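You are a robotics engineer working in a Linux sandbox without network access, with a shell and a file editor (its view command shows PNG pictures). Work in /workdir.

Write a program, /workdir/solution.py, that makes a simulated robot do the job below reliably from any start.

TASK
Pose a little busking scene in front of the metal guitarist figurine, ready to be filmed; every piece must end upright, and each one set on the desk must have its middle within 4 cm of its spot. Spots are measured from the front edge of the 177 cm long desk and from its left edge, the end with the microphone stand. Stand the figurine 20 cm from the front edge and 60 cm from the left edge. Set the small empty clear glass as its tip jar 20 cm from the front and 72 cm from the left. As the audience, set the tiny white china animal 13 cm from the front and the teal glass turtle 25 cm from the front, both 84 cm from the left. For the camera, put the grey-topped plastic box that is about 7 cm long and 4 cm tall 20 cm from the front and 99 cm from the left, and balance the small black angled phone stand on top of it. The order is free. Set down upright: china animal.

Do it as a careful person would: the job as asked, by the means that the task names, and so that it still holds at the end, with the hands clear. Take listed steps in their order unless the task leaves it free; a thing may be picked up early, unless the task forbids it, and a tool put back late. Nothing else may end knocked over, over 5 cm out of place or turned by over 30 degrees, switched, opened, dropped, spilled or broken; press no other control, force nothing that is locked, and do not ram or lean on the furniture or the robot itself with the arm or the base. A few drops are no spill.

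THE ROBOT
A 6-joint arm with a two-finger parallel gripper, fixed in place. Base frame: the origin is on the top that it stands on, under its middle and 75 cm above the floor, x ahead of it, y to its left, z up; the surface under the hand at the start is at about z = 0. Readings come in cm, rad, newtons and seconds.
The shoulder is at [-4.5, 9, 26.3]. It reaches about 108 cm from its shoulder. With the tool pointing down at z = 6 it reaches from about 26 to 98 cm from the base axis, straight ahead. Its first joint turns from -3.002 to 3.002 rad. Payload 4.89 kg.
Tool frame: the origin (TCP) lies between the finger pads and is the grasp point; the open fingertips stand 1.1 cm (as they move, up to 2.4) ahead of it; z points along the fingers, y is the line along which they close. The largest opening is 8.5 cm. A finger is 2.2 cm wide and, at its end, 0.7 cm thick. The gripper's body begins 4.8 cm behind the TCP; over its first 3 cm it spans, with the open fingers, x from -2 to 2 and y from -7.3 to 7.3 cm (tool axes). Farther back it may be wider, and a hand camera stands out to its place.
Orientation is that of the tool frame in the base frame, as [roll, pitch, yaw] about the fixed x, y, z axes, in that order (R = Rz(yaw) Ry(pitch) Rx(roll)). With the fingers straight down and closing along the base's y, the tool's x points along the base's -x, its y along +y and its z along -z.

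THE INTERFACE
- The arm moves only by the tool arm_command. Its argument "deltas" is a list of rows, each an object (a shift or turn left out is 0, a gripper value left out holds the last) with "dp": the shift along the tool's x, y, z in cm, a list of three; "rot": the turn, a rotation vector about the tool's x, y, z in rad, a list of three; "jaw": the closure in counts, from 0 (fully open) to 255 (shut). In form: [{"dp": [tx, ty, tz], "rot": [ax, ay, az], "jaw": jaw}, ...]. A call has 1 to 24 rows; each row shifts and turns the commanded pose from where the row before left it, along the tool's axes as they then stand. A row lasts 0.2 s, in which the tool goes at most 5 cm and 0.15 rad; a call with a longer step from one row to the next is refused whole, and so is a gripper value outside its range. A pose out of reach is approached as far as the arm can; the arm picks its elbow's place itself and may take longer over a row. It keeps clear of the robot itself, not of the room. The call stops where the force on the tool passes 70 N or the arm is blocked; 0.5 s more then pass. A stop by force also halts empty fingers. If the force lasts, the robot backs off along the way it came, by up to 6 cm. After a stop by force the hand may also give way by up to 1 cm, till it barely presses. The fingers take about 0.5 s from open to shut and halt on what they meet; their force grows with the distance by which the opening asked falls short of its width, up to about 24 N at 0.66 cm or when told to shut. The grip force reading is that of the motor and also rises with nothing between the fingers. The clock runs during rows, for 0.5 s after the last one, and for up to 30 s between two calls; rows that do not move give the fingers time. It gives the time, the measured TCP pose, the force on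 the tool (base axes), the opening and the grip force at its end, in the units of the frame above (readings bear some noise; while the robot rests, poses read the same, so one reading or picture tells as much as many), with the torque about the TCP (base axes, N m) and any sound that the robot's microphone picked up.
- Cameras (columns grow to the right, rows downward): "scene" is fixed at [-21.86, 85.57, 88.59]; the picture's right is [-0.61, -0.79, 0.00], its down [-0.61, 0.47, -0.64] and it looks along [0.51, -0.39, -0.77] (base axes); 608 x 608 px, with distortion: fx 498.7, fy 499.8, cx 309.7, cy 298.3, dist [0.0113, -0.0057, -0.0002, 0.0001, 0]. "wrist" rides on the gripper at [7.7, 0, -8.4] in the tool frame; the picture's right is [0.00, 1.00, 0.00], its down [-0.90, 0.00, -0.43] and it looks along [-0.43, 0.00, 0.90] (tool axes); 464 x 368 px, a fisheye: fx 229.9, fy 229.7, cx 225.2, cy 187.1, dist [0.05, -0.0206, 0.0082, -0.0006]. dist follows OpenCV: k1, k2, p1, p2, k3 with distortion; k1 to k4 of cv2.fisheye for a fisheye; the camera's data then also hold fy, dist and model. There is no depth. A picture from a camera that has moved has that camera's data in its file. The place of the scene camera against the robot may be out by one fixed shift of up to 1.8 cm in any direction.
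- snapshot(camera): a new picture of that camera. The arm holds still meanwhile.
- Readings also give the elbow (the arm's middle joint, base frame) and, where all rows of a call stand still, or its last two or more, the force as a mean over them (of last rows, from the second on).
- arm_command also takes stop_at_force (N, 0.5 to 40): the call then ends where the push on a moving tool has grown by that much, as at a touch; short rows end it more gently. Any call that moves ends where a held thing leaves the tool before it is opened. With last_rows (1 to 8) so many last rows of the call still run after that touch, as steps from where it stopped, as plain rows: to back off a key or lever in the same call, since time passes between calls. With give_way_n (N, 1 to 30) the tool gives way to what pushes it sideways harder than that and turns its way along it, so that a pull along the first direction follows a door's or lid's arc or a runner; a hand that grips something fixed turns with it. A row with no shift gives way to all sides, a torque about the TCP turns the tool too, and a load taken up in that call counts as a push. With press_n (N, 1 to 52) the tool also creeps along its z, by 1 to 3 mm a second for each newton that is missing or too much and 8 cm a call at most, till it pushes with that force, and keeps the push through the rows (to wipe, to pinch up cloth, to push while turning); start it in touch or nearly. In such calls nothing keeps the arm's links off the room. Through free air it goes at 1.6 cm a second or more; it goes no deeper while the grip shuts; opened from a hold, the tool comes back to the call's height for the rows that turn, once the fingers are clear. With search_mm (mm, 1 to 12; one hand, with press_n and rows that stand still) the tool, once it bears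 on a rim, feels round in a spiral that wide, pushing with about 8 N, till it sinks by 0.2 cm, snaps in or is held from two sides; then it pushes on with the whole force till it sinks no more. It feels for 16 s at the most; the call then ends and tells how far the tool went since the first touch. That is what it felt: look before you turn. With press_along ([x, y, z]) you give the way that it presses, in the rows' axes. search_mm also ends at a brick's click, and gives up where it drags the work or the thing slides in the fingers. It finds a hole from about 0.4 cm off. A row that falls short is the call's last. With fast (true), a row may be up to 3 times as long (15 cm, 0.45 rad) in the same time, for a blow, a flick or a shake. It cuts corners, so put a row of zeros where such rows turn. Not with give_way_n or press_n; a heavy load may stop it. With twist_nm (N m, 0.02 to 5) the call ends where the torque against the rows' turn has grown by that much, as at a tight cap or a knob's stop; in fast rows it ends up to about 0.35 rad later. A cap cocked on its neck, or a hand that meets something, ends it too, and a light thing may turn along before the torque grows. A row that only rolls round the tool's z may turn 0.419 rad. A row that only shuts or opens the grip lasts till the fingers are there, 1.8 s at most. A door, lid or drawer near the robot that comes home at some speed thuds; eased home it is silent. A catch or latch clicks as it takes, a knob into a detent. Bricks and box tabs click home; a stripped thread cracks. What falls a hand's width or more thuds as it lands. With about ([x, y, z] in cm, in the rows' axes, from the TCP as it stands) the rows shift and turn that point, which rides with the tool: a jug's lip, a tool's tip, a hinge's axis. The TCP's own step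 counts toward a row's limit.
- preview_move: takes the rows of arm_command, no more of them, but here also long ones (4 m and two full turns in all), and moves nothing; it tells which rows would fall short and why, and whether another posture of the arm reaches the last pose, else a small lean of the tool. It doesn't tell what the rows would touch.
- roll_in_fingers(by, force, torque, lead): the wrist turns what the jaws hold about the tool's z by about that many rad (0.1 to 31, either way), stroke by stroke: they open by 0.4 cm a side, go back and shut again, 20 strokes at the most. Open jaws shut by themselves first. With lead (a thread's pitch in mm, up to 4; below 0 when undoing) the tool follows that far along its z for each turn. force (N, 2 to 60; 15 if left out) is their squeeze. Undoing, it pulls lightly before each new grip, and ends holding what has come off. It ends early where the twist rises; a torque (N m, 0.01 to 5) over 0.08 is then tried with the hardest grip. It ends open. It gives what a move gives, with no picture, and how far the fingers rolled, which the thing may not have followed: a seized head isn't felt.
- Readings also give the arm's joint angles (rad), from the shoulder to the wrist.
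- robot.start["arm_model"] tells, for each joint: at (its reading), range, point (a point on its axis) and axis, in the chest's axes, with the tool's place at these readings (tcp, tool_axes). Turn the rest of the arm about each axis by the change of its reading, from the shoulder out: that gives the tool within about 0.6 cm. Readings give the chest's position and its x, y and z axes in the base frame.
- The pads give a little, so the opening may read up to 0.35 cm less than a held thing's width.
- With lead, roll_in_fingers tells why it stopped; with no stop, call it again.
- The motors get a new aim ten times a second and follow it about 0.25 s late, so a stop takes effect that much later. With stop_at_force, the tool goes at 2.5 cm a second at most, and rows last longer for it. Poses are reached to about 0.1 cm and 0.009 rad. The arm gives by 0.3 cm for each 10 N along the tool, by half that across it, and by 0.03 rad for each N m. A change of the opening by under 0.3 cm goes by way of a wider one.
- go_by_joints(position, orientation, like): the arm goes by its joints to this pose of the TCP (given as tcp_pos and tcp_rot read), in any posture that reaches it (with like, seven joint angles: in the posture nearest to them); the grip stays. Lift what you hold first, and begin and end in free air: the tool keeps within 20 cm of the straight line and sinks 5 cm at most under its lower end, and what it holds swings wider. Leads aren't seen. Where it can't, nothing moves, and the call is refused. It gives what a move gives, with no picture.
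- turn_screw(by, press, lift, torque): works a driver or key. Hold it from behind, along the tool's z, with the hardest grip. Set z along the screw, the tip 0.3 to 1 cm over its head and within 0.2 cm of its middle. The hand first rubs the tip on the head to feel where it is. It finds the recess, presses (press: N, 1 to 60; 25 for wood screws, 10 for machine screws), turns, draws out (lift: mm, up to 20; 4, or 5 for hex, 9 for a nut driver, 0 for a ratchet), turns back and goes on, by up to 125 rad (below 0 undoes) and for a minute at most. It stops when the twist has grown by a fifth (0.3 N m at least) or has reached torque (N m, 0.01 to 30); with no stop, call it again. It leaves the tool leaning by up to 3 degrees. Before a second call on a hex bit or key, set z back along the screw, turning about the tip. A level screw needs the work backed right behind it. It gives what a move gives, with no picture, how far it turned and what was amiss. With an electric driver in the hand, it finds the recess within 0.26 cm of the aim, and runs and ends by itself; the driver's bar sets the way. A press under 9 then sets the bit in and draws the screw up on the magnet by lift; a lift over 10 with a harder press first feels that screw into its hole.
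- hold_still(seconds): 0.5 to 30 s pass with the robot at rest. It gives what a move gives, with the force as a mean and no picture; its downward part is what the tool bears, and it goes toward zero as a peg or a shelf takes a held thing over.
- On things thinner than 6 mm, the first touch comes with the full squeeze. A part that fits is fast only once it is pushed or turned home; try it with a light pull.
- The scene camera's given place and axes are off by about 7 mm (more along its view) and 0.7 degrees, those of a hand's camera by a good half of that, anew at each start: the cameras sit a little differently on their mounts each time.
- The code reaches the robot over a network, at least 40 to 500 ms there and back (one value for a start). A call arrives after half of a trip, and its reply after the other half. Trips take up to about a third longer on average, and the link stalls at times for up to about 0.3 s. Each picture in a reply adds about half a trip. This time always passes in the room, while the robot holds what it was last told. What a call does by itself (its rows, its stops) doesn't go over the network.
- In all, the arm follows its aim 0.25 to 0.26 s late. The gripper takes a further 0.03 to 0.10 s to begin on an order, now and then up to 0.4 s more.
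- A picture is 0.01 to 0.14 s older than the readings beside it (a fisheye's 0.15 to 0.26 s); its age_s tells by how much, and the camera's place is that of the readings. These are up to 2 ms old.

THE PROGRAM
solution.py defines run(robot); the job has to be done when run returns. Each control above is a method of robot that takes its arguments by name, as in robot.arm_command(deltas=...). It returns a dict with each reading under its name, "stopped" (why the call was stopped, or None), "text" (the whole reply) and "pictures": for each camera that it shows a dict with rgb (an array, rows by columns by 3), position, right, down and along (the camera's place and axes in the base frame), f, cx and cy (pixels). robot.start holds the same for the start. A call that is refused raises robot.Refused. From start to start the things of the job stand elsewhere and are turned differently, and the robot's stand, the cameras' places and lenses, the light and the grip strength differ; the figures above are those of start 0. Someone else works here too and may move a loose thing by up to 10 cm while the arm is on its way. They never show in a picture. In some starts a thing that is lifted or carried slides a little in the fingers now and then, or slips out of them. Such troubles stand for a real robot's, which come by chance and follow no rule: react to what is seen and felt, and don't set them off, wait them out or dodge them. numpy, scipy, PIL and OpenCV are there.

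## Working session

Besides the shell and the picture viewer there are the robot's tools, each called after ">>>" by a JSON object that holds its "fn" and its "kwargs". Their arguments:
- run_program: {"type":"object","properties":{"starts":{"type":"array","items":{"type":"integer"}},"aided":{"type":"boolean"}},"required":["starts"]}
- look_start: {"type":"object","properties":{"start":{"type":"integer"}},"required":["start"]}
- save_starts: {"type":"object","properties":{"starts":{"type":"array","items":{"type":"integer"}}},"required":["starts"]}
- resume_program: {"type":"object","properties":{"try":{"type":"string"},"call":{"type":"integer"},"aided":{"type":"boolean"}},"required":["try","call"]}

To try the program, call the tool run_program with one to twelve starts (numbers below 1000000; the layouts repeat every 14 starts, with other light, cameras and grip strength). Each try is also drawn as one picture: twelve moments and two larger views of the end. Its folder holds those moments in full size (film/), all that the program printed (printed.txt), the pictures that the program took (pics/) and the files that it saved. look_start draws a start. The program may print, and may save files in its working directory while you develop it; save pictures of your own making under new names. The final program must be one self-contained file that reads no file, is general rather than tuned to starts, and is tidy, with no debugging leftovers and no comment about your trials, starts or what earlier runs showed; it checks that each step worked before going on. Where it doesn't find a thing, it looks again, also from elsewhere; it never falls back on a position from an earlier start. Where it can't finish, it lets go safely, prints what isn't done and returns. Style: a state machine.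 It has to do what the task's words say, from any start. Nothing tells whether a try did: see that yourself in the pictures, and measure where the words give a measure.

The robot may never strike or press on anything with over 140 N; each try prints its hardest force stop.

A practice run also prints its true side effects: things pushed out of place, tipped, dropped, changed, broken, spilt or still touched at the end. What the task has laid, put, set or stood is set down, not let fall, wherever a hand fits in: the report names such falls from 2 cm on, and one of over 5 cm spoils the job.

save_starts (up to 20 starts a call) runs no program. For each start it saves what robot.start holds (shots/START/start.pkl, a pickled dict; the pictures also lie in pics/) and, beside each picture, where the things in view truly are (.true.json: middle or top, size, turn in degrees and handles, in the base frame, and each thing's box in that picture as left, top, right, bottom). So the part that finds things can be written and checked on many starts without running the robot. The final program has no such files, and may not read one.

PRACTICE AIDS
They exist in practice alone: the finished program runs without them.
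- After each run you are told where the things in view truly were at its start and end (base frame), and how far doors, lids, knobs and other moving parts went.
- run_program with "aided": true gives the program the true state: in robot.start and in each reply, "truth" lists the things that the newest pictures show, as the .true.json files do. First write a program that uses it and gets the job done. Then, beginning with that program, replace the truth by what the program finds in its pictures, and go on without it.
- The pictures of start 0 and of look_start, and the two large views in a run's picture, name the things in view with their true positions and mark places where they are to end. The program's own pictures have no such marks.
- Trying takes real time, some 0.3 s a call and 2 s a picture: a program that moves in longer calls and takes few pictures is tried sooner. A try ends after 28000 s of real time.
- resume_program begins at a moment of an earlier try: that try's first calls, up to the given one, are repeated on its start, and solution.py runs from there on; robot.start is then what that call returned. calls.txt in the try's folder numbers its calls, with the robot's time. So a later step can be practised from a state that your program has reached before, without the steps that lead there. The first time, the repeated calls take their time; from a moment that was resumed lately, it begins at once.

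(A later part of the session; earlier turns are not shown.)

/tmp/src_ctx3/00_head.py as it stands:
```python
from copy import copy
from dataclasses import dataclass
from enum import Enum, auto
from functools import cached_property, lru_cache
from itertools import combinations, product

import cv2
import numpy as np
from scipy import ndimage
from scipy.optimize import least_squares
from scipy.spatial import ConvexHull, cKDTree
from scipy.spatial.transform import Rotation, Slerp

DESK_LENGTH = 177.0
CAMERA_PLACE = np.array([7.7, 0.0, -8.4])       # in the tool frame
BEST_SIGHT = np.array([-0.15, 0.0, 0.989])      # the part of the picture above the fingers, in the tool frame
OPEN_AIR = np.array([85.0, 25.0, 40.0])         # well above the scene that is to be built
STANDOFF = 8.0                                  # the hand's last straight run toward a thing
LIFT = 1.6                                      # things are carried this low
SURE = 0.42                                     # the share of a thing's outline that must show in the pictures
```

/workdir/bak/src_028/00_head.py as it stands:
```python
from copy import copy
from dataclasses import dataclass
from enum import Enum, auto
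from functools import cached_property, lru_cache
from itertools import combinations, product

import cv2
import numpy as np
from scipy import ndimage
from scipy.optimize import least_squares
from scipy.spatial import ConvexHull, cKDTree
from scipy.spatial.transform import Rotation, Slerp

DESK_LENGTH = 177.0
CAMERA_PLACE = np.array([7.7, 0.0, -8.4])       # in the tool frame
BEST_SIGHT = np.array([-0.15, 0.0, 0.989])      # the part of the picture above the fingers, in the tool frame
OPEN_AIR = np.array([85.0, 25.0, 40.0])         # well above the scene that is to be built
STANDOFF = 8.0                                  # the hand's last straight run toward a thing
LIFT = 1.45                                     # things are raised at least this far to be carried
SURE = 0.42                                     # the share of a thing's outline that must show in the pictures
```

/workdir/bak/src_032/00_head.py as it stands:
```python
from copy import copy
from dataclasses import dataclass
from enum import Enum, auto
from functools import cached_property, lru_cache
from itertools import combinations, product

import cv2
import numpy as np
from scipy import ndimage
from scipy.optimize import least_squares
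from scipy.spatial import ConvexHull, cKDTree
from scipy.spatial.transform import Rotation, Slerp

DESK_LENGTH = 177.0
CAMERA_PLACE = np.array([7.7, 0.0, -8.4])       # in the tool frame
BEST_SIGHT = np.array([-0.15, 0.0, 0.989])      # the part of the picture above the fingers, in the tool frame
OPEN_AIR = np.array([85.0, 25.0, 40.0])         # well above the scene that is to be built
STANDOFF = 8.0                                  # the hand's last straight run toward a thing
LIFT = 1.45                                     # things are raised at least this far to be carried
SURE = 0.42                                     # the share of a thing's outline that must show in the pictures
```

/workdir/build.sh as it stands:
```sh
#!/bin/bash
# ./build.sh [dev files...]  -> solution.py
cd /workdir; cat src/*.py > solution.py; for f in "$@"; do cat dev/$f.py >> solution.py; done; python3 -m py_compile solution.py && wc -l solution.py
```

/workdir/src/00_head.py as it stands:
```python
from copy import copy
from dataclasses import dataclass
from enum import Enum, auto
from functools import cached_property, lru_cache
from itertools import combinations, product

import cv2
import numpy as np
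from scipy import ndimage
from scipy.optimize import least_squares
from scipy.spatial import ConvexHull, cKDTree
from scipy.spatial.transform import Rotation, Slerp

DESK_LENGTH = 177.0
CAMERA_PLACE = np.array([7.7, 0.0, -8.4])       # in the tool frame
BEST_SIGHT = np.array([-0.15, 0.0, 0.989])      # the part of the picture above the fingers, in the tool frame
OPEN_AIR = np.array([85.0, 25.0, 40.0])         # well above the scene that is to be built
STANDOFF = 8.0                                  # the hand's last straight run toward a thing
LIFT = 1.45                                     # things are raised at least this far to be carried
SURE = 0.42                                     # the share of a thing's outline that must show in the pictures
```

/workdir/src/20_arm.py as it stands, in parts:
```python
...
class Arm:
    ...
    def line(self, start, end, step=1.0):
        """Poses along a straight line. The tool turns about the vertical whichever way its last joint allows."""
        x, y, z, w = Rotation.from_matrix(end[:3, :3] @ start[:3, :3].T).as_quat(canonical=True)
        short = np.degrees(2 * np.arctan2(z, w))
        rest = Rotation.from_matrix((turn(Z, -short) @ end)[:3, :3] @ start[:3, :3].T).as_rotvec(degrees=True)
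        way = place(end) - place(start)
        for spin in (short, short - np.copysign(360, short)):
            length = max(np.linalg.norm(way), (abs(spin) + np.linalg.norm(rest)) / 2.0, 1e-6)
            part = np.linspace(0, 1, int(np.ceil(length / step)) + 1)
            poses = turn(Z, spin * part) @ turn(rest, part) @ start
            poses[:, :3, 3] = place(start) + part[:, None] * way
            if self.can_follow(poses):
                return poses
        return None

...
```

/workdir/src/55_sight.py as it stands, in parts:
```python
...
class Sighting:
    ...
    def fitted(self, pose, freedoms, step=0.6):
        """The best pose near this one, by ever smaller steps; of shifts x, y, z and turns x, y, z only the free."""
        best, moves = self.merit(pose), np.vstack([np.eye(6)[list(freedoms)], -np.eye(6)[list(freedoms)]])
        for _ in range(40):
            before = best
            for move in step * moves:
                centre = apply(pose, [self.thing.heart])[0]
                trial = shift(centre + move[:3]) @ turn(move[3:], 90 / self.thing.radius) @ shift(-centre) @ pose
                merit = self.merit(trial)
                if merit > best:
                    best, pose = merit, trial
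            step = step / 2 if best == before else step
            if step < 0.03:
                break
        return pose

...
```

```bash
cd /workdir && cat ev.sh && for s in 202 210 214; do echo "=== $s"; grep -n -i -E "animal|TROUBLE|stopped|MOVED|SHORT" runs/033_start$s/events.txt | cut -c1-220 | tail -48; done
```

```text
#!/bin/bash
# ./ev.sh run from to [pattern]
awk -v a=${2:-0} -v b=${3:-99999} '$1>=a && $1<=b' /workdir/runs/$1/events.txt | grep -v "jack plug\|-> GRASP\|-> CARRY\|-> RELEASE\|recover ->\|recover   ->\|-> CHOOSE.*tilt [0-3]$\|-> APPROACH\| jaw \|set_down  stopped" | grep -E "${4:-.}" | sed 's/array//g; s/guitarist //; s/china //; s/phone //; s/  */ /g; s/stopped in row/row/; s/the force on the tool changed by as much as was ask[ed]*/touch/; s/\[ /[/g; s/ \]/]/g; s/ F \[[^]]*\]//; s/inobj \[[^]]*\] //' | cut -c1-150
=== 202
58: 180.4    53 carry     OTHER-MOVED jack plug [67.8 35.1  0.5] [61.7 48.   0.5]
59: 181.6    53 carry     OTHER-MOVED jack plug [61.7 48.   0.5] [67.8 35.1  0.5]
60: 181.6    53 carry     OTHER-MOVED jack plug [67.8 35.1  0.5] [61.7 48.   0.5]
63: 181.6    53 set_down  OTHER-MOVED jack plug [61.7 48.   0.5] [67.8 35.1  0.5]
64: 181.6    53 set_down  OTHER-MOVED jack plug [67.8 35.1  0.5] [61.7 48.   0.5]
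65: 181.6    53 set_down  stopped stopped in row 10: the force on the tool changed by as much as was ask [71.85 20.06  3.34] [-0.4, -0.4, 0.1] 4.63
67: 184.3    53 release   OTHER-MOVED jack plug [61.7 48.   0.5] [67.8 35.1  0.5]
68: 184.3    53 release   OTHER-MOVED jack plug [67.8 35.1  0.5] [61.7 48.   0.5]
70: 186.7    53 release   OTHER-MOVED jack plug [61.7 48.   0.5] [67.8 35.1  0.5]
71: 186.7    53 release   OTHER-MOVED jack plug [67.8 35.1  0.5] [61.7 48.   0.5]
72: 189.5    53 release   OTHER-MOVED jack plug [61.7 48.   0.5] [67.8 35.1  0.5]
73: 189.5    53 release   OTHER-MOVED jack plug [67.8 35.1  0.5] [61.7 48.   0.5]
76: 189.5    55 reach     OTHER-MOVED jack plug [61.7 48.   0.5] [67.8 35.1  0.5]
77: 189.5    55 reach     OTHER-MOVED jack plug [67.8 35.1  0.5] [61.7 48.   0.5]
89: 216.6    55 set_down  stopped stopped in row 10: the force on the tool changed by as much as was ask [98.99 19.93  3.18] [0.1, -0.5, 0.0] 4.77
95: 226.6    56 reach     TRUE-MOVED phone stand [88.6 37.3  0. ] [94.9 30.6  0. ] tilt 0
112: 280.0    64 set_down  stopped stopped in row 20: the force on the tool changed by as much as was ask [99.63 20.18  8.26] [0.2, -0.8, -0.4] 4.04
118: 291.0    65 study     OTHER-MOVED jack plug [61.7 48.   0.5] [67.8 35.1  0.5]
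132: 372.8    84 set_down  stopped stopped in row 6: the force on the tool changed by as much as was aske [84.34 25.07  2.6 ] [0.6, 0.1, -3.6] 6.94
137: 409.4    99 study     find china animal 6 0.80 (50.8,75.9,25.5) | 0.46 (48.8,71.7,23.8) | 0.20 (54.9,73.7,25.6)
138: 409.4   105 study     -> CHOOSE china animal err [ 0.05 -0.1   0.16] yaw -2.16 tilt 3
142: 439.3   112 reach     -> APPROACH china animal err [ 0.05 -0.1   0.16] yaw -2.16 tilt 3
144: 442.6   112 approach  -> GRASP china animal err [ 0.13 -0.1   0.16] yaw -2.16 tilt 3
148: 449.8   112 grasp     -> LIFT china animal open 1.86 F [0.8, -0.9, 2.0] at [-0.13  0.1  -0.01] tilt 4
149: 449.8   112 lift      stopped stopped in row 4: the held thing left the tool; the commanded pose is  [51.7  75.24 29.35] [0.3, 0.2, 0.2] 1.62
151: 452.0   113 lift      stopped stopped in row 5: the force on the tool changed by as much as was aske [51.65 75.31 29.2 ] [0.7, -0.1, 1.1] 1.62
153: 457.6   113 lift      TROUBLE the china animal did not come up with the hand
154: 457.6   113 recover   -> CHOOSE china animal
156: 476.1   119 search    find china animal 6 0.79 (51.3,75.7,25.5) | 0.45 (48.9,71.6,24.0) | 0.43 (62.1,77.4,25.8)
157: 476.1   119 search    -> CHOOSE china animal err [ 0.07 -0.11  0.19] yaw -2.74 tilt 3
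158: 499.0   135 study     find china animal 6 0.79 (51.3,75.7,25.5) | 0.43 (48.9,71.5,23.9) | 0.18 (54.7,72.2,26.2)
159: 499.0   142 study     -> CHOOSE china animal err [ 0.03 -0.09  0.15] yaw -3.51 tilt 3
163: 533.2   151 reach     -> APPROACH china animal err [ 0.03 -0.13  0.15] yaw -3.51 tilt 3
165: 536.7   151 approach  -> GRASP china animal err [-0.01 -0.13  0.15] yaw -3.51 tilt 3
169: 544.3   151 grasp     -> LIFT china animal open 1.6 F [0.0, -0.6, 2.4] at [-0.04  0.11 -0.04] tilt 3
170: 546.8   151 lift      -> CARRY china animal open 1.48 F [1.1, -0.1, 0.3] at [-0.11 -1.04  1.87] tilt 7
171: 549.6   151 carry     OTHER-MOVED jack plug [67.8 35.1  0.5] [61.7 48.   0.5]
172: 555.0   151 carry     OTHER-MOVED jack plug [61.7 48.   0.5] [67.8 35.1  0.5]
174: 559.0   151 carry     -> SET_DOWN china animal open 1.48 F [-0.4, -0.5, -0.1] at [-0.1  -0.05  1.56] tilt 10
175: 559.0   152 set_down  stopped stopped in row 10: the force on the tool changed by as much as was ask [84.59 13.19  3.91] [0.1, -0.3, -0.4] 1.48
176: 561.8   152 set_down  -> RELEASE china animal open 1.48 F [0.1, -0.3, -0.4] at [-0.05 -0.03  0.26] tilt 9
179: 565.7   152 release   -> CHOOSE china animal err [-0.42 -0.31  0.1 ] yaw -15.8 tilt 3
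181: 578.7   152 review    OTHER-MOVED jack plug [67.8 35.1  0.5] [61.7 48.   0.5]
182: 582.2   153 review    OTHER-MOVED jack plug [61.7 48.   0.5] [67.8 35.1  0.5]
183: 582.2   153 review    OTHER-MOVED jack plug [67.8 35.1  0.5] [61.7 48.   0.5]
189: 582.2   159 review    find china animal 4 0.57 (84.5,13.3,0.0)
190: 582.2   159 review    -> CHOOSE china animal
191: 582.2   159 finish    -> DONE china animal
=== 210
54: 212.6    52 carry     OTHER-MOVED jack plug [67.8 35.   0.5] [61.7 48.   0.5]
55: 222.2    52 carry     OTHER-MOVED jack plug [61.7 48.   0.5] [67.8 35.   0.5]
56: 222.2    52 carry     OTHER-MOVED jack plug [67.8 35.   0.5] [61.7 48.   0.5]
57: 223.2    52 carry     OTHER-MOVED jack plug [61.7 48.   0.5] [67.8 35.   0.5]
58: 223.2    52 carry     OTHER-MOVED jack plug [67.8 35.   0.5] [61.7 48.   0.5]
61: 223.2    52 set_down  OTHER-MOVED jack plug [61.7 48.   0.5] [67.8 35.   0.5]
62: 223.2    52 set_down  OTHER-MOVED jack plug [67.8 35.   0.5] [61.7 48.   0.5]
63: 223.2    52 set_down  stopped stopped in row 11: the force on the tool changed by as much as was ask [72.1  20.13  3.06] [-0.2, -0.3, 0.4] 4.71
65: 226.9    52 release   OTHER-MOVED jack plug [61.7 48.   0.5] [67.8 35.   0.5]
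66: 226.9    52 release   OTHER-MOVED jack plug [67.8 35.   0.5] [61.7 48.   0.5]
68: 229.3    52 release   OTHER-MOVED jack plug [61.7 48.   0.5] [67.8 35.   0.5]
69: 229.3    52 release   OTHER-MOVED jack plug [67.8 35.   0.5] [61.7 48.   0.5]
70: 232.3    52 release   OTHER-MOVED jack plug [61.7 48.   0.5] [67.8 35.   0.5]
71: 232.3    52 release   OTHER-MOVED jack plug [67.8 35.   0.5] [61.7 48.   0.5]
74: 232.3    53 reach     OTHER-MOVED jack plug [61.7 48.   0.5] [67.8 35.   0.5]
75: 232.3    53 reach     OTHER-MOVED jack plug [67.8 35.   0.5] [61.7 48.   0.5]
87: 265.1    54 set_down  stopped stopped in row 10: the force on the tool changed by as much as was ask [99.18 19.98  3.04] [-0.7, -0.2, -0.3] 4.76
103: 306.4    57 set_down  stopped stopped in row 20: the force on the tool changed by as much as was ask [98.31 19.67  8.19] [0.2, 0.9, 0.1] 4.02
112: 374.2    74 reach     OTHER-MOVED jack plug [61.7 48.   0.5] [67.8 35.   0.5]
123: 409.7    75 set_down  stopped stopped in row 10: the force on the tool changed by as much as was ask [83.94 25.01  2.05] [0.1, -0.9, -2.6] 7.19
128: 459.7    90 study     find china animal 7 0.86 (59.5,73.1,25.4) | 0.40 (61.9,77.4,25.0) | 0.23 (66.5,70.3,24.4)
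129: 459.7    97 study     -> CHOOSE china animal err [ 0.11 -0.1   0.12] yaw 0.0 tilt 3
133: 507.2   108 reach     -> APPROACH china animal err [ 0.11 -0.03  0.12] yaw 0.0 tilt 3
134: 507.2   108 approach  TRUE-MOVED china animal [60.  73.  25.3] [63.1 73.1 25.3] tilt 4
135: 507.2   108 approach  stopped stopped in row 12: the force on the tool changed by as much as was ask [62.63 71.36 30.32] [-0.8, 0.1, 2.3] 2.62
136: 513.7   108 approach  TROUBLE the fingers met something on their way to the china animal
137: 513.7   108 recover   -> CHOOSE china animal
139: 555.1   119 search    find china animal 7 0.88 (62.6,73.2,25.3) | 0.43 (61.2,77.6,25.4) | 0.43 (65.0,77.5,24.9)
140: 555.1   119 search    -> CHOOSE china animal err [0.04 0.   0.01] yaw 1.06 tilt 3
141: 589.9   134 study     find china animal 7 0.88 (62.6,73.2,25.4) | 0.45 (61.1,77.6,25.3) | 0.44 (65.1,77.3,25.2)
142: 589.9   142 study     -> CHOOSE china animal err [ 0.05 -0.    0.05] yaw 0.29 tilt 3
146: 625.1   155 reach     -> APPROACH china animal err [0.05 0.03 0.05] yaw 0.29 tilt 3
148: 629.0   155 approach  -> GRASP china animal err [0.05 0.03 0.05] yaw 0.29 tilt 3
149: 632.5   155 grasp     TRUE-MOVED china animal [62.9 72.9 25.3] [63.3 72.3 25.3] tilt 1
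154: 639.2   155 grasp     -> LIFT china animal open 1.8 F [-0.2, -0.3, 0.8] at [-0.22  0.01 -0.15] tilt 7
155: 641.7   155 lift      -> CARRY china animal open 1.8 F [-1.0, -1.1, -0.7] at [-0.13  0.63  1.65] tilt 7
157: 654.2   156 carry     -> SET_DOWN china animal open 1.8 F [-0.1, -0.3, -0.2] at [ 0.26 -0.11  1.53] tilt 7
158: 654.2   156 set_down  stopped stopped in row 11: the force on the tool changed by as much as was ask [84.72 12.23  2.9 ] [-0.9, -0.8, 0.6] 1.8
159: 657.8   156 set_down  -> RELEASE china animal open 1.8 F [-0.9, -0.8, 0.6] at [ 0.28 -0.04 -0.14] tilt 7
162: 662.6   156 release   -> CHOOSE china animal
164: 683.4   157 search    find china animal 4 0.87 (84.9,12.5,0.0)
165: 683.4   157 search    -> CHOOSE china animal err [0.   0.03 0.1 ] yaw -0.36 tilt 3
166: 697.0   158 review    OTHER-MOVED jack plug [67.8 35.   0.5] [61.7 48.   0.5]
167: 701.4   158 review    OTHER-MOVED jack plug [61.7 48.   0.5] [67.8 35.   0.5]
168: 701.4   158 review    OTHER-MOVED jack plug [67.8 35.   0.5] [61.7 48.   0.5]
174: 701.4   165 review    find china animal 4 0.83 (84.9,12.5,0.0)
175: 701.4   165 review    -> CHOOSE china animal
176: 701.4   165 finish    -> DONE china animal
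=== 214
101: 237.9    59 set_down  stopped stopped in row 5: the force on the tool changed by as much as was aske [99.04 19.97  4.18] [0.4, 1.1, 0.5] 4.75
117: 273.5    62 set_down  stopped stopped in row 18: the force on the tool changed by as much as was ask [98.81 19.7   8.48] [0.2, 0.2, 0.5] 4.01
134: 377.0    82 carry     OTHER-MOVED jack plug [61.7 48.   0.5] [67.8 35.1  0.5]
137: 379.2    82 set_down  stopped stopped in row 11: the force on the tool changed by as much as was ask [84.02 24.82  2.01] [0.7, -0.3, -3.1] 7.16
142: 429.0    96 study     find china animal 7 0.87 (59.0,72.9,25.4) | 0.39 (61.4,77.2,25.1) | 0.13 (58.7,69.6,23.0)
143: 429.0   104 study     -> CHOOSE china animal err [ 0.07 -0.06  0.12] yaw 0.0 tilt 3
147: 476.4   115 reach     -> APPROACH china animal err [ 0.11 -0.06  0.12] yaw 0.0 tilt 3
148: 476.4   115 approach  TRUE-MOVED china animal [60.  73.  25.3] [61.6 75.2 24.6] tilt 83
150: 483.6   115 approach  -> CHOOSE china animal
152: 526.2   136 search    find china animal 7 0.81 (61.5,74.1,26.3) LYING | 0.43 (64.5,77.2,25.1) | 0.40 (47.8,71.5,24.0)
153: 526.2   136 search    -> CHOOSE china animal err [ 0.94 -1.11  1.75] yaw 1.95 tilt 83
154: 570.8   156 study     find china animal 7 0.78 (61.5,74.1,26.4) LYING | 0.42 (60.8,79.4,24.8) | 0.41 (65.1,77.9,25.4)
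155: 570.8   162 study     -> CHOOSE china animal err [ 0.94 -1.15  1.79] yaw 1.89 tilt 83
159: 606.1   173 reach     -> APPROACH china animal err [ 0.94 -1.11  1.79] yaw 1.89 tilt 83
161: 610.0   173 approach  -> GRASP china animal err [ 0.9  -1.11  1.79] yaw 1.89 tilt 83
163: 615.4   173 grasp     stopped stopped in row 1: the held thing left the tool; the commanded pose is  [60.24 73.91 28.01] [0.7, -0.1, 0.3] 2.16
167: 622.4   173 grasp     TROUBLE the fingers did not close on the china animal as they should
168: 622.4   173 recover   -> CHOOSE china animal
170: 649.4   188 search    find china animal 7 0.74 (61.1,74.0,26.8) LYING | 0.46 (65.2,78.0,25.4) | 0.44 (68.2,70.5,23.7)
171: 649.4   188 search    -> CHOOSE china animal err [ 0.7  -1.28  1.86] yaw 5.34 tilt 91
172: 688.0   205 study     find china animal 7 0.74 (61.2,74.1,26.8) LYING | 0.42 (60.9,79.4,25.0) | 0.22 (56.5,72.5,26.4)
173: 688.0   213 study     -> CHOOSE china animal err [ 0.74 -1.25  1.89] yaw 2.07 tilt 91
177: 731.9   226 reach     -> APPROACH china animal err [ 0.63 -1.25  1.89] yaw 2.07 tilt 91
179: 735.8   226 approach  -> GRASP china animal err [ 0.71 -1.25  1.89] yaw 2.07 tilt 91
184: 746.0   226 grasp     -> LIFT china animal open 1.63 F [0.3, 0.5, 0.6] at [-0.1   0.04 -0.11] tilt 92
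185: 748.7   226 lift      -> CARRY china animal open 1.63 F [0.3, 0.5, 0.1] at [ 0.   -1.16  1.9 ] tilt 92
187: 762.4   227 carry     -> SET_DOWN china animal open 1.63 F [0.2, 0.6, 0.4] at [ 0.09 -0.1   1.52] tilt 92
188: 762.4   227 set_down  stopped stopped in row 10: the force on the tool changed by as much as was ask [84.85  8.58  2.79] [-0.2, 0.8, 0.3] 1.63
189: 765.7   227 set_down  -> RELEASE china animal open 1.63 F [-0.2, 0.8, 0.3] at [ 0.09 -0.07  0.05] tilt 92
192: 770.2   227 release   -> CHOOSE china animal
194: 792.2   231 search    find china animal 4 0.80 (84.4,9.0,1.0) LYING
195: 792.2   231 search    -> CHOOSE china animal err [0.53 1.3  1.81] yaw -0.15 tilt 83
196: 826.1   243 study     find china animal 6 0.82 (84.4,9.0,0.9) LYING
197: 826.1   247 study     -> CHOOSE china animal err [0.54 1.28 1.74] yaw -0.07 tilt 83
201: 867.0   276 reach     -> APPROACH china animal err [0.54 1.36 1.74] yaw -0.07 tilt 83
203: 871.1   276 approach  -> GRASP china animal err [0.54 1.39 1.74] yaw -0.07 tilt 83
207: 880.2   276 grasp     -> LIFT china animal open 1.72 F [1.1, -1.5, 5.3] at [ 0.05 -0.06  0.05] tilt 86
208: 882.3   277 lift      -> CARRY china animal open 1.56 F [0.2, -0.2, -0.3] at [0.04 0.01 1.38] tilt 85
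210: 907.1   277 carry     -> SET_DOWN china animal open 1.56 F [-0.4, 0.4, -0.3] at [-0.02  0.06  1.56] tilt 7
211: 907.1   277 set_down  stopped stopped in row 9: the force on the tool changed by as much as was aske [82.66 12.45  2.75] [-0.9, -0.1, 0.8] 1.56
212: 910.4   277 set_down  -> RELEASE china animal open 1.56 F [-0.9, -0.1, 0.8] at [-0.05  0.05  0.1 ] tilt 7
215: 914.8   277 release   -> CHOOSE china animal err [ 0.05 -0.09  0.1 ] yaw 15.0 tilt 3
217: 929.6   278 review    OTHER-MOVED jack plug [67.8 35.1  0.5] [61.7 48.   0.5]
218: 933.9   278 review    OTHER-MOVED jack plug [61.7 48.   0.5] [67.8 35.1  0.5]
219: 933.9   278 review    OTHER-MOVED jack plug [67.8 35.1  0.5] [61.7 48.   0.5]
225: 933.9   283 review    find china animal 4 0.79 (83.8,13.2,0.0)
226: 933.9   283 review    -> CHOOSE china animal
227: 933.9   283 finish    -> DONE china animal
```

```bash
cd /workdir && python3 - <<'EOF'
p='src/00_head.py'; s=open(p).read()
if not s.startswith('"""'):
    s='''"""Poses a busking scene on the desk: figurine, tip jar, audience, and a phone stand on a box.

The wrist camera finds the desk's front left corner, maps the clutter by stereo and finds each thing by fitting its
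outline. A state machine then moves the things one by one, checks each step by sight and feel, and looks over the
result. Lengths are in cm and angles in degrees, but for the robot's own joint angles and rows, which are in rad.
In the desk's frame x runs from its left edge, y from its front edge and z up from its top.
"""
'''+s
    open(p,'w').write(s)
EOF
./build.sh && python3 - <<'EOF'
import ast,re,collections
src=open('/workdir/solution.py').read(); t=ast.parse(src)
print('long',[i+1 for i,l in enumerate(src.split('\n')) if len(l)>120], 'trailing',[i+1 for i,l in enumerate(src.split('\n')) if l!=l.rstrip()])
names=collections.Counter(re.findall(r'[A-Za-z_]\w*',src))
defs=set()
for n in ast.walk(t):
    if isinstance(n,(ast.FunctionDef,ast.ClassDef)): defs.add(n.name)
    if isinstance(n,ast.alias): defs.add(n.asname or n.name)
    if isinstance(n,ast.Name) and isinstance(n.ctx,ast.Store): defs.add(n.id)
    if isinstance(n,ast.Attribute) and isinstance(n.ctx,ast.Store): defs.add(n.attr)
print('once',[d for d in defs if names[d]<2])
loads={n.attr for n in ast.walk(t) if isinstance(n,ast.Attribute) and isinstance(n.ctx,ast.Load)}
print('attr never read',{n.attr for n in ast.walk(t) if isinstance(n,ast.Attribute) and isinstance(n.ctx,ast.Store)}-loads)
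for f in ast.walk(t):
    if isinstance(f,ast.FunctionDef):
        st={n.id for n in ast.walk(f) if isinstance(n,ast.Name) and isinstance(n.ctx,ast.Store)}|{a.arg for a in f.args.args}
        ld={n.id for n in ast.walk(f) if isinstance(n,ast.Name) and isinstance(n.ctx,ast.Load)}
        u=st-ld-{'_','self'}
        if u: print(f.name,u)
print(re.findall(r'open\(|pickle|truth|trial\w*',src))
print([ (i+1) for i,l in enumerate(src.split('\n')) if l.startswith('# ----')])
EOF
grep -n -B3 -A2 '^# -----' solution.py | head -90
```

```text
1601 solution.py
long [] trailing []
once ['release', 'find_left', 'find_front', 'finish', 'survey', 'study', 'review', 'choose', 'set_down', 'recover', 'approach']
attr never read set()
line {'x', 'y'}
['trial', 'trial', 'trial']
[29, 107, 284, 382, 439, 481, 709, 853, 1033, 1200]
26-LIFT = 1.45                                     # things are raised at least this far to be carried
27-SURE = 0.42                                     # the share of a thing's outline that must show in the pictures
28-
29:# ---------------------------------------------------------------- geometry
30-
31-X, Y, Z = np.eye(3)
--
104-    return np.stack([np.bincount(index.ravel(), column) for column in points.T], 1) / count[:, None]
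105-
106-
107:# ---------------------------------------------------------------- the arm
108-
109-FULL_OPENING = 8.5
--
281-                   for width in widths])
282-
283-
284:# ---------------------------------------------------------------- the wrist camera
285-
286-
--
379-    return correction(least_squares(lambda x: np.r_[misses(x), x], np.zeros(6), loss="cauchy", f_scale=0.4).x)
380-
381-
382:# ---------------------------------------------------------------- surfaces by stereo
383-
384-
--
436-    return thinned(points, cell)
437-
438-
439:# ---------------------------------------------------------------- the desk's edges
440-
441-
--
478-    return best
479-
480-
481:# ---------------------------------------------------------------- the things
482-
483-
--
706-    return [box, stand, figurine, glass, turtle, animal]
707-
708-
709:# ---------------------------------------------------------------- finding things in pictures
710-
711-
--
850-    return sorted((fit[:2] for fit in fits), key=lambda fit: -fit[0])
851-
852-
853:# ---------------------------------------------------------------- keeping clear
854-
855-
--
1030-    return offered
1031-
1032-
1033:# ---------------------------------------------------------------- what is known of the room
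1034-
1035-
--
1197-
1198-
1199-
1200:# ---------------------------------------------------------------- the state machine
1201-
1202-MAX_TRIES = 10
```

```bash
cd /workdir && sed -i '1{/^$/d}' src/90_job.py && sed -i 's/x, y, z, w = Rotation.from_matrix(end/_, _, z, w = Rotation.from_matrix(end/' src/20_arm.py && sed -i 's/trial = shift(centre + move/moved = shift(centre + move/; s/merit = self.merit(trial)/merit = self.merit(moved)/; s/best, pose = merit, trial/best, pose = merit, moved/' src/55_sight.py && ./build.sh && grep -n "moved = \|merit(moved)\|merit, moved\|_, _, z, w" solution.py; awk 'length>120' solution.py; sed -n 1194,1202p solution.py; cp solution.py bak/solution_final1.py; md5sum solution.py
```

```text
1600 solution.py
218:        _, _, z, w = Rotation.from_matrix(end[:3, :3] @ start[:3, :3].T).as_quat(canonical=True)
806:                moved = shift(centre + move[:3]) @ turn(move[3:], 90 / self.thing.radius) @ shift(-centre) @ pose
807:                merit = self.merit(moved)
809:                    best, pose = merit, moved
        middle, lowest = apply(pose, [thing.middle])[0], apply(pose, thing.corners)[:, 2].min()
        turned = turn(Z, np.arange(0, 360, step)) @ shift((-middle[0], -middle[1], -lowest)) @ pose
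        return (shift(places)[:, None] @ turned).reshape(-1, 4, 4), np.repeat(costs, len(turned))


# ---------------------------------------------------------------- the state machine

MAX_TRIES = 10
FREE_SPEED, CARRY_SPEED = 4.5, 2.0      # cm a row
28b331048dfa47e56a72b12338f226d8  solution.py
```

>>> {"fn": "run_program", "kwargs": {"starts": [1000,1001,1002,1003,1004,1005,1006]}}

```text
start 1000: the program ran to its end; ended at 825 s after 344 calls; force stops 0; side effects: none; picture: runs/034_start1000/film.png
truly, at the start (base frame, cm): guitarist figurine middle [56.9, -13.2, 8.9], turned -169.0 degrees; desk front strip top [50.0, -0.5, 0.0], turned 180.0 degrees; small glass middle [43.3, 2.9, 1.8], turned 135.0 degrees; small china animal middle [86.3, -61.8, 26.7], turned 29.0 degrees; project box middle [36.0, -20.0, 2.1], turned 180.0 degrees; phone stand middle [48.4, -23.3, 3.3], turned 84.0 degrees; teal glass turtle middle [53.7, -61.5, 26.8], turned -168.0 degrees
truly, at the end (base frame, cm): guitarist figurine middle [75.5, -6.1, 8.9], turned -153.0 degrees; desk front strip top [50.0, -0.5, 0.0], turned 180.0 degrees; small glass middle [64.0, -6.0, 1.8], turned 148.0 degrees; small china animal middle [52.3, 1.2, 1.3], turned -7.0 degrees; project box middle [37.0, -6.2, 2.1], turned -161.0 degrees; phone stand middle [37.0, -6.3, 7.4], turned 20.0 degrees; teal glass turtle middle [51.6, -11.4, 2.6], turned -150.0 degrees; jack plug middle [69.2, -21.1, 0.5], turned 179.0 degrees; plush toy middle [82.8, -23.2, 2.1]; patch cable middle [75.3, -25.7, 0.3]; mute button middle [91.5, -19.7, 3.1], slid to -0.0 (shut 0.0, open 0.3); mute box middle [92.4, -20.1, 1.4], turned -164.0 degrees; jack plug middle [75.3, -34.0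, 0.5], turned -115.0 degrees; red wire middle [56.2, -31.3, 1.2]; left control key middle [51.5, -31.5, 2.5], slid to -0.0 (shut 0.0, open 0.4); wire connector middle [79.8, -34.1, 0.2], turned 175.0 degrees
truly, parts that move: mute button slides from 0 (shut) to 3 (open) mm: -0 at the start, -0 to -0 on the way, -0 at the end; microphone turns from -25 (shut) to 25 (open) degrees: 0 at the start, 0 to 0 on the way, 0 at the end; head thumb screw turns from 0 (shut) to 180 (open) degrees: 0 at the start, 0 to 0 on the way, 0 at the end; microphone pole slides from 0 (shut) to 60 (open) mm: -0 at the start, -0 to -0 on the way, -0 at the end; left control key slides from 0 (shut) to 4 (open) mm: -0 at the start, -0 to -0 on the way, -0 at the end; system key slides from 0 (shut) to 4 (open) mm: -0 at the start, -0 to -0 on the way, -0 at the end; left shift key slides from 0 (shut) to 4 (open) mm: -0 at the start, -0 to -0 on the way, -0 at the end; left alt key slides from 0 (shut) to 4 (open) mm: -0 at the start, -0 to -0 on the way, -0 at the end
something near the glass is no longer where it was
grasp: the fingers did not close on the china animal as they should
the scene is set

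start 1001: the program ran to its end; ended at 490 s after 233 calls; force stops 0; side effects: none; picture: runs/034_start1001/film.png
truly, at the start (base frame, cm): guitarist figurine middle [11.6, 64.8, 8.9], turned -42.0 degrees; desk front strip top [0.5, 50.0, 0.0], turned -90.0 degrees; small glass middle [10.6, 46.9, 1.8], turned -98.0 degrees; small china animal middle [59.0, 77.0, 26.7], turned -90.0 degrees; project box middle [19.8, 41.3, 2.1], turned 47.0 degrees; phone stand middle [20.1, 49.5, 3.3], turned -109.0 degrees; teal glass turtle middle [61.4, 53.8, 26.8], turned -78.0 degrees; baseball middle [60.3, 40.4, 27.9], turned -30.0 degrees; orange lip balm middle [58.8, 45.9, 26.6], turned 22.0 degrees; ball rest middle [60.3, 40.4, 24.4], turned -90.0 degrees; finned heat sink middle [58.6, 46.0, 25.0], turned -90.0 degrees; dark wooden turtle middle [66.7, 44.8, 27.2], turned 96.0 degrees; monitor power button middle [62.8, 58.5, 33.1], slid to -0.0 (shut 0.0, open 0.2)
truly, at the end (base frame, cm): guitarist figurine middle [6.3, 75.8, 8.9], turned -33.0 degrees; desk front strip top [0.5, 50.0, 0.0], turned -90.0 degrees; small glass middle [6.0, 64.3, 1.8], turned -89.0 degrees; small china animal middle [-0.8, 52.1, 1.3], turned 111.0 degrees; project box middle [6.1, 37.2, 2.1], turned 60.0 degrees; phone stand middle [6.1, 37.5, 7.4], turned -120.0 degrees; teal glass turtle middle [11.3, 51.8, 2.6], turned -50.0 degrees; jack plug middle [21.0, 69.2, 0.5], turned -91.0 degrees; plush toy middle [23.1, 82.8, 2.1]; patch cable middle [25.7, 75.3, 0.3]; mute button middle [19.6, 91.5, 3.1], slid to -0.0 (shut 0.0, open 0.3); mute box middle [20.1, 92.4, 1.4], turned -74.0 degrees; jack plug middle [34.0, 75.3, 0.5], turned -25.0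 degrees; red wire middle [31.3, 56.2, 1.2]; left control key middle [31.5, 51.5, 2.5], slid to -0.0 (shut 0.0, open 0.4); wire connector middle [34.1, 79.8, 0.2], turned -95.0 degrees
truly, parts that move: monitor power button slides from 0 (shut) to 2 (open) mm: -0 at the start, -0 to -0 on the way, -0 at the end; mute button slides from 0 (shut) to 3 (open) mm: -0 at the start, -0 to -0 on the way, -0 at the end; microphone turns from -25 (shut) to 25 (open) degrees: 0 at the start, 0 to 0 on the way, 0 at the end; head thumb screw turns from 0 (shut) to 180 (open) degrees: 0 at the start, 0 to 0 on the way, 0 at the end; microphone pole slides from 0 (shut) to 60 (open) mm: -0 at the start, -0 to -0 on the way, -0 at the end; left control key slides from 0 (shut) to 4 (open) mm: -0 at the start, -0 to -0 on the way, -0 at the end; system key slides from 0 (shut) to 4 (open) mm: -0 at the start, -0 to -0 on the way, -0 at the end; left shift key slides from 0 (shut) to 4 (open) mm: -0 at the start, -0 to -0 on the way, -0 at the end
the scene is set

start 1002: the program ran to its end; ended at 476 s after 230 calls; force stops 0; side effects: none; picture: runs/034_start1002/film.png
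truly, at the start (base frame, cm): guitarist figurine middle [12.4, 58.8, 8.9], turned -150.0 degrees; desk front strip top [0.5, 50.0, 0.0], turned -90.0 degrees; small glass middle [0.1, 45.3, 1.8], turned 59.0 degrees; small china animal middle [59.0, 77.0, 26.7], turned -90.0 degrees; project box middle [19.4, 38.5, 2.1], turned 57.0 degrees; phone stand middle [23.5, 48.1, 3.3], turned -23.0 degrees; teal glass turtle middle [61.5, 53.8, 26.8], turned -78.0 degrees
truly, at the end (base frame, cm): guitarist figurine middle [5.4, 76.1, 8.9], turned -145.0 degrees; desk front strip top [0.5, 50.0, 0.0], turned -90.0 degrees; small glass middle [5.9, 64.5, 1.8], turned 59.0 degrees; small china animal middle [-1.3, 52.2, 1.3], turned -36.0 degrees; project box middle [5.8, 37.3, 2.1], turned 70.0 degrees; phone stand middle [5.9, 37.2, 7.4], turned 70.0 degrees; teal glass turtle middle [11.3, 51.8, 2.6], turned -50.0 degrees; jack plug middle [21.1, 69.2, 0.5], turned -91.0 degrees; patch cable middle [25.7, 75.3, 0.3]; plush toy middle [23.2, 82.8, 2.1]; jack plug middle [34.0, 75.3, 0.5], turned -25.0 degrees; mute button middle [19.6, 91.5, 3.1], slid to -0.0 (shut 0.0, open 0.3); red wire middle [31.3, 56.2, 1.2]; small speaker middle [33.3, 56.2, 0.8], turned -104.0 degrees; left control key middle [31.5, 51.5, 2.5], slid to -0.0 (shut 0.0, open 0.4); mute box middle [20.1, 92.4, 1.4], turned -74.0 degrees
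truly, parts that move: left control key slides from 0 (shut) to 4 (open) mm: -0 at the start, -0 to -0 on the way, -0 at the end; system key slides from 0 (shut) to 4 (open) mm: -0 at the start, -0 to -0 on the way, -0 at the end; mute button slides from 0 (shut) to 3 (open) mm: -0 at the start, -0 to -0 on the way, -0 at the end; microphone turns from -25 (shut) to 25 (open) degrees: 0 at the start, 0 to 0 on the way, 0 at the end; head thumb screw turns from 0 (shut) to 180 (open) degrees: 0 at the start, 0 to 0 on the way, 0 at the end; left shift key slides from 0 (shut) to 4 (open) mm: -0 at the start, -0 to -0 on the way, -0 at the end; caps lock key slides from 0 (shut) to 4 (open) mm: -0 at the start, -0 to -0 on the way, -0 at the end; left alt key slides from 0 (shut) to 4 (open) mm: -0 at the start, -0 to -0 on the way, -0 at the end
the scene is set

start 1003: the program ran to its end; ended at 481 s after 234 calls; force stops 0; side effects: none; picture: runs/034_start1003/film.png
truly, at the start (base frame, cm): guitarist figurine middle [52.7, 35.9, 8.9], turned -98.0 degrees; desk front strip top [35.7, 35.0, 0.0], turned -135.0 degrees; small glass middle [27.4, 34.1, 1.8], turned 59.0 degrees; small china animal middle [96.1, 12.7, 26.7], turned -135.0 degrees; project box middle [39.6, 11.3, 2.1], turned -135.0 degrees; phone stand middle [49.3, 18.0, 3.3], turned 155.0 degrees; teal glass turtle middle [81.5, -5.4, 26.8], turned -123.0 degrees; orange lip balm middle [74.1, -9.1, 26.6], turned -23.0 degrees; baseball middle [71.2, -14.0, 27.9], turned -75.0 degrees; finned heat sink middle [73.9, -8.9, 25.0], turned -135.0 degrees; monitor power button middle [85.8, -3.0, 33.1], slid to -0.0 (shut 0.0, open 0.2); ball rest middle [71.2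, -14.0, 24.4], turned -135.0 degrees; grey eraser middle [82.7, 2.1, 24.7], turned -129.0 degrees; dark wooden turtle middle [78.9, -15.5, 27.2], turned 51.0 degrees; brass turtle middle [88.7, 4.1, 25.7], turned -131.0 degrees
truly, at the end (base frame, cm): guitarist figurine middle [58.2, 49.2, 8.9], turned -88.0 degrees; desk front strip top [35.7, 35.0, 0.0], turned -135.0 degrees; small glass middle [49.7, 41.2, 1.8], turned 48.0 degrees; small china animal middle [36.2, 37.1, 1.3], turned 62.0 degrees; project box middle [30.5, 22.0, 2.1], turned -115.0 degrees; phone stand middle [30.6, 22.0, 7.4], turned -115.0 degrees; teal glass turtle middle [44.4, 28.9, 2.6], turned -95.0 degrees; jack plug middle [63.8, 34.1, 0.5], turned -136.0 degrees; plush toy middle [74.9, 42.2, 2.1]; patch cable middle [71.4, 35.1, 0.3]; mute button middle [78.6, 50.8, 3.1], slid to -0.0 (shut 0.0, open 0.3); mute box middle [79.6, 51.2, 1.4], turned -119.0 degrees; jack plug middle [77.3, 29.2, 0.5], turned -70.0 degrees; red wire middle [61.9, 17.6, 1.2]; left control key middle [58.7, 14.2, 2.5], slid to -0.0 (shut 0.0, open 0.4); wire connector middle [80.5, 32.3, 0.2], turned -140.0 degrees
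truly, parts that move: monitor power button slides from 0 (shut) to 2 (open) mm: -0 at the start, -0 to -0 on the way, -0 at the end; mute button slides from 0 (shut) to 3 (open) mm: -0 at the start, -0 to -0 on the way, -0 at the end; microphone turns from -25 (shut) to 25 (open) degrees: 0 at the start, 0 to 0 on the way, 0 at the end; head thumb screw turns from 0 (shut) to 180 (open) degrees: 0 at the start, 0 to 0 on the way, 0 at the end; microphone pole slides from 0 (shut) to 60 (open) mm: -0 at the start, -0 to -0 on the way, -0 at the end; left control key slides from 0 (shut) to 4 (open) mm: -0 at the start, -0 to -0 on the way, -0 at the end; system key slides from 0 (shut) to 4 (open) mm: -0 at the start, -0 to -0 on the way, -0 at the end; left shift key slides from 0 (shut) to 4 (open) mm: -0 at the start, -0 to -0 on the way, -0 at the end
the scene is set

start 1004: the program ran to its end; ended at 513 s after 225 calls; force stops 0; side effects: none; picture: runs/034_start1004/film.png
truly, at the start (base frame, cm): guitarist figurine middle [12.1, 66.7, 8.9], turned 104.0 degrees; desk front strip top [0.5, 50.0, 0.0], turned -90.0 degrees; small glass middle [2.4, 49.8, 1.8], turned 41.0 degrees; small china animal middle [58.3, 86.5, 26.7], turned -19.0 degrees; project box middle [18.6, 36.9, 2.1], turned 170.0 degrees; phone stand middle [22.7, 43.5, 3.3], turned -12.0 degrees; teal glass turtle middle [61.4, 53.8, 26.8], turned -78.0 degrees
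truly, at the end (base frame, cm): guitarist figurine middle [5.3, 76.8, 8.9], turned 115.0 degrees; desk front strip top [0.5, 50.0, 0.0], turned -90.0 degrees; small glass middle [5.6, 64.4, 1.8], turned 42.0 degrees; small china animal middle [-1.3, 52.5, 1.3], turned 11.0 degrees; project box middle [6.0, 37.3, 2.1], turned -170.0 degrees; phone stand middle [6.3, 37.3, 7.4], turned 10.0 degrees; teal glass turtle middle [11.0, 51.8, 2.6], turned -49.0 degrees; jack plug middle [21.0, 69.2, 0.5], turned -91.0 degrees; plush toy middle [23.1, 82.8, 2.1]; patch cable middle [25.7, 75.3, 0.3]; mute button middle [19.6, 91.5, 3.1], slid to -0.0 (shut 0.0, open 0.3); mute box middle [20.1, 92.4, 1.4], turned -74.0 degrees; jack plug middle [34.0, 75.3, 0.5], turned -25.0 degrees; red wire middle [31.3, 56.2, 1.2]; left control key middle [31.5, 51.5, 2.5], slid to -0.0 (shut 0.0, open 0.4); wire connector middle [34.1, 79.8, 0.2], turned -95.0 degrees
truly, parts that move: left control key slides from 0 (shut) to 4 (open) mm: -0 at the start, -0 to -0 on the way, -0 at the end; system key slides from 0 (shut) to 4 (open) mm: -0 at the start, -0 to -0 on the way, -0 at the end; mute button slides from 0 (shut) to 3 (open) mm: -0 at the start, -0 to -0 on the way, -0 at the end; microphone turns from -25 (shut) to 25 (open) degrees: 0 at the start, 0 to 0 on the way, 0 at the end; microphone pole slides from 0 (shut) to 60 (open) mm: -0 at the start, -0 to -0 on the way, -0 at the end; left shift key slides from 0 (shut) to 4 (open) mm: -0 at the start, -0 to -0 on the way, -0 at the end; left alt key slides from 0 (shut) to 4 (open) mm: -0 at the start, -0 to -0 on the way, -0 at the end; caps lock key slides from 0 (shut) to 4 (open) mm: -0 at the start, -0 to -0 on the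 way, -0 at the end
the scene is set

start 1005: the program ran to its end; ended at 530 s after 251 calls; force stops 0; side effects: none; picture: runs/034_start1005/film.png
truly, at the start (base frame, cm): guitarist figurine middle [53.2, 37.8, 8.9], turned -99.0 degrees; desk front strip top [35.7, 35.0, 0.0], turned -135.0 degrees; small glass middle [31.0, 37.7, 1.8], turned 109.0 degrees; small china animal middle [96.1, 12.7, 26.7], turned -135.0 degrees; project box middle [40.8, 13.9, 2.1], turned -42.0 degrees; phone stand middle [49.0, 18.0, 3.3], turned -72.0 degrees; teal glass turtle middle [81.5, -5.4, 26.8], turned -123.0 degrees
truly, at the end (base frame, cm): guitarist figurine middle [58.2, 49.3, 8.9], turned -89.0 degrees; desk front strip top [35.7, 35.0, 0.0], turned -135.0 degrees; small glass middle [49.5, 41.1, 1.8], turned 98.0 degrees; small china animal middle [36.5, 37.5, 1.3], turned 69.0 degrees; project box middle [30.5, 22.0, 2.1], turned -25.0 degrees; phone stand middle [30.6, 21.9, 7.4], turned -25.0 degrees; teal glass turtle middle [44.5, 28.5, 2.6], turned -95.0 degrees; jack plug middle [63.8, 34.1, 0.5], turned -136.0 degrees; plush toy middle [74.9, 42.2, 2.1]; patch cable middle [71.4, 35.0, 0.3]; mute button middle [78.6, 50.8, 3.1], slid to -0.0 (shut 0.0, open 0.3); mute box middle [79.6, 51.2, 1.4], turned -119.0 degrees; jack plug middle [77.3, 29.2, 0.5], turned -70.0 degrees; red wire middle [61.9, 17.6, 1.2]; left control key middle [58.7, 14.2, 2.5], slid to -0.0 (shut 0.0, open 0.4); wire connector middle [80.5, 32.3, 0.2], turned -140.0 degrees
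truly, parts that move: mute button slides from 0 (shut) to 3 (open) mm: -0 at the start, -0 to -0 on the way, -0 at the end; microphone turns from -25 (shut) to 25 (open) degrees: 0 at the start, 0 to 0 on the way, 0 at the end; head thumb screw turns from 0 (shut) to 180 (open) degrees: 0 at the start, 0 to 0 on the way, 0 at the end; microphone pole slides from 0 (shut) to 60 (open) mm: -0 at the start, -0 to -0 on the way, -0 at the end; left control key slides from 0 (shut) to 4 (open) mm: -0 at the start, -0 to -0 on the way, -0 at the end; system key slides from 0 (shut) to 4 (open) mm: -0 at the start, -0 to -0 on the way, -0 at the end; left shift key slides from 0 (shut) to 4 (open) mm: -0 at the start, -0 to -0 on the way, -0 at the end; left alt key slides from 0 (shut) to 4 (open) mm: -0 at the start, -0 to -0 on the way, -0 at the end
something near the box is no longer where it was
the scene is set

start 1006: the program ran to its end; ended at 581 s after 286 calls; force stops 0; side effects: none; picture: runs/034_start1006/film.png
truly, at the start (base frame, cm): guitarist figurine middle [50.8, 36.3, 8.9], turned 156.0 degrees; desk front strip top [32.2, 31.5, 0.0], turned -135.0 degrees; small glass middle [38.7, 19.2, 1.8], turned -16.0 degrees; small china animal middle [92.6, 9.2, 26.7], turned -135.0 degrees; project box middle [36.1, 7.8, 2.1], turned -135.0 degrees; phone stand middle [43.5, 11.8, 3.3], turned -29.0 degrees; teal glass turtle middle [77.9, -9.0, 26.8], turned -123.0 degrees
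truly, at the end (base frame, cm): guitarist figurine middle [54.2, 46.6, 8.9], turned 160.0 degrees; desk front strip top [32.2, 31.5, 0.0], turned -135.0 degrees; small glass middle [45.9, 37.7, 1.8], turned -2.0 degrees; small china animal middle [32.8, 33.8, 1.3], turned 75.0 degrees; project box middle [27.2, 18.5, 2.1], turned -115.0 degrees; phone stand middle [27.2, 18.6, 7.4], turned 65.0 degrees; teal glass turtle middle [41.1, 25.2, 2.6], turned -94.0 degrees; jack plug middle [60.3, 30.5, 0.5], turned -136.0 degrees; plush toy middle [71.4, 38.7, 2.1]; patch cable middle [67.9, 31.5, 0.3]; mute button middle [75.0, 47.3, 3.1], slid to -0.0 (shut 0.0, open 0.3); mute box middle [76.0, 47.6, 1.4], turned -119.0 degrees; jack plug middle [73.7, 25.7, 0.5], turned -70.0 degrees; red wire middle [58.3, 14.1, 1.2]; left control key middle [55.1, 10.6, 2.5], slid to -0.0 (shut 0.0, open 0.4); wire connector middle [77.0, 28.8, 0.2], turned -140.0 degrees
truly, parts that move: mute button slides from 0 (shut) to 3 (open) mm: -0 at the start, -0 to -0 on the way, -0 at the end; microphone turns from -25 (shut) to 25 (open) degrees: 0 at the start, 0 to 0 on the way, 0 at the end; head thumb screw turns from 0 (shut) to 180 (open) degrees: 0 at the start, 0 to 0 on the way, 0 at the end; left control key slides from 0 (shut) to 4 (open) mm: -0 at the start, -0 to -0 on the way, -0 at the end; system key slides from 0 (shut) to 4 (open) mm: -0 at the start, -0 to -0 on the way, -0 at the end; left shift key slides from 0 (shut) to 4 (open) mm: -0 at the start, -0 to -0 on the way, -0 at the end; left alt key slides from 0 (shut) to 4 (open) mm: -0 at the start, -0 to -0 on the way, -0 at the end; caps lock key slides from 0 (shut) to 4 (open) mm: -0 at the start, -0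 to -0 on the way, -0 at the end
lift: the turtle did not come up with the hand
the scene is set
```

```bash
cd /workdir; ls runs/034_start1000 runs/034_start1000/film; cat > dev/measure.py <<'EOF'
import numpy as np
spots=[(60,20),(72,20),(84,13),(84,25),(99,20),(99,20)]
def m(n,strip,yaw,pts):
    a=np.radians(yaw); R=np.array([[np.cos(a),-np.sin(a)],[np.sin(a),np.cos(a)]])
    d=(np.array(pts)-strip)@R+[87,14.5]
    e=np.linalg.norm(d-spots,axis=1); print(n,e.round(1),'max %.1f'%e.max(),'stand off box %.1f'%np.linalg.norm(d[4]-d[5]))
# figurine, glass, animal, turtle, box, stand
m(1000,(50,-.5),180,[(75.5,-6.1),(64,-6),(52.3,1.2),(51.6,-11.4),(37,-6.2),(37,-6.3)])
m(1001,(.5,50),-90,[(6.3,75.8),(6,64.3),(-.8,52.1),(11.3,51.8),(6.1,37.2),(6.1,37.5)])
m(1002,(.5,50),-90,[(5.4,76.1),(5.9,64.5),(-1.3,52.2),(11.3,51.8),(5.8,37.3),(5.9,37.2)])
m(1003,(35.7,35),-135,[(58.2,49.2),(49.7,41.2),(36.2,37.1),(44.4,28.9),(30.5,22),(30.6,22)])
m(1004,(.5,50),-90,[(5.3,76.8),(5.6,64.4),(-1.3,52.5),(11,51.8),(6,37.3),(6.3,37.3)])
m(1005,(35.7,35),-135,[(58.2,49.3),(49.5,41.1),(36.5,37.5),(44.5,28.5),(30.5,22),(30.6,21.9)])
m(1006,(32.2,31.5),-135,[(54.2,46.6),(45.9,37.7),(32.8,33.8),(41.1,25.2),(27.2,18.5),(27.2,18.6)])
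EOF
python3 dev/measure.py
```

```text
runs/034_start1000:
calls.txt
film
film.png
pics
printed.txt
solution.py

runs/034_start1000/film:
00_0s.png
01_26s.png
02_58s.png
03_84s.png
04_113s.png
05_176s.png
06_235s.png
07_305s.png
08_386s.png
09_480s.png
10_675s.png
11_825s.png
1000 [1.5 1.  0.7 1.5 1.  1. ] max 1.5 stand off box 0.1
1001 [1.2 0.7 0.9 1.2 0.8 0.5] max 1.2 stand off box 0.3
1002 [1.1 0.5 0.9 1.2 0.7 0.8] max 1.2 stand off box 0.1
1003 [1.1 0.7 1.2 1.2 0.9 0.8] max 1.2 stand off box 0.1
1004 [0.7 0.7 0.6 1.2 0.7 0.8] max 1.2 stand off box 0.3
1005 [1.  0.9 0.7 1.4 0.9 0.9] max 1.4 stand off box 0.1
1006 [1.  0.9 1.  1.2 0.7 0.7] max 1.2 stand off box 0.1
```

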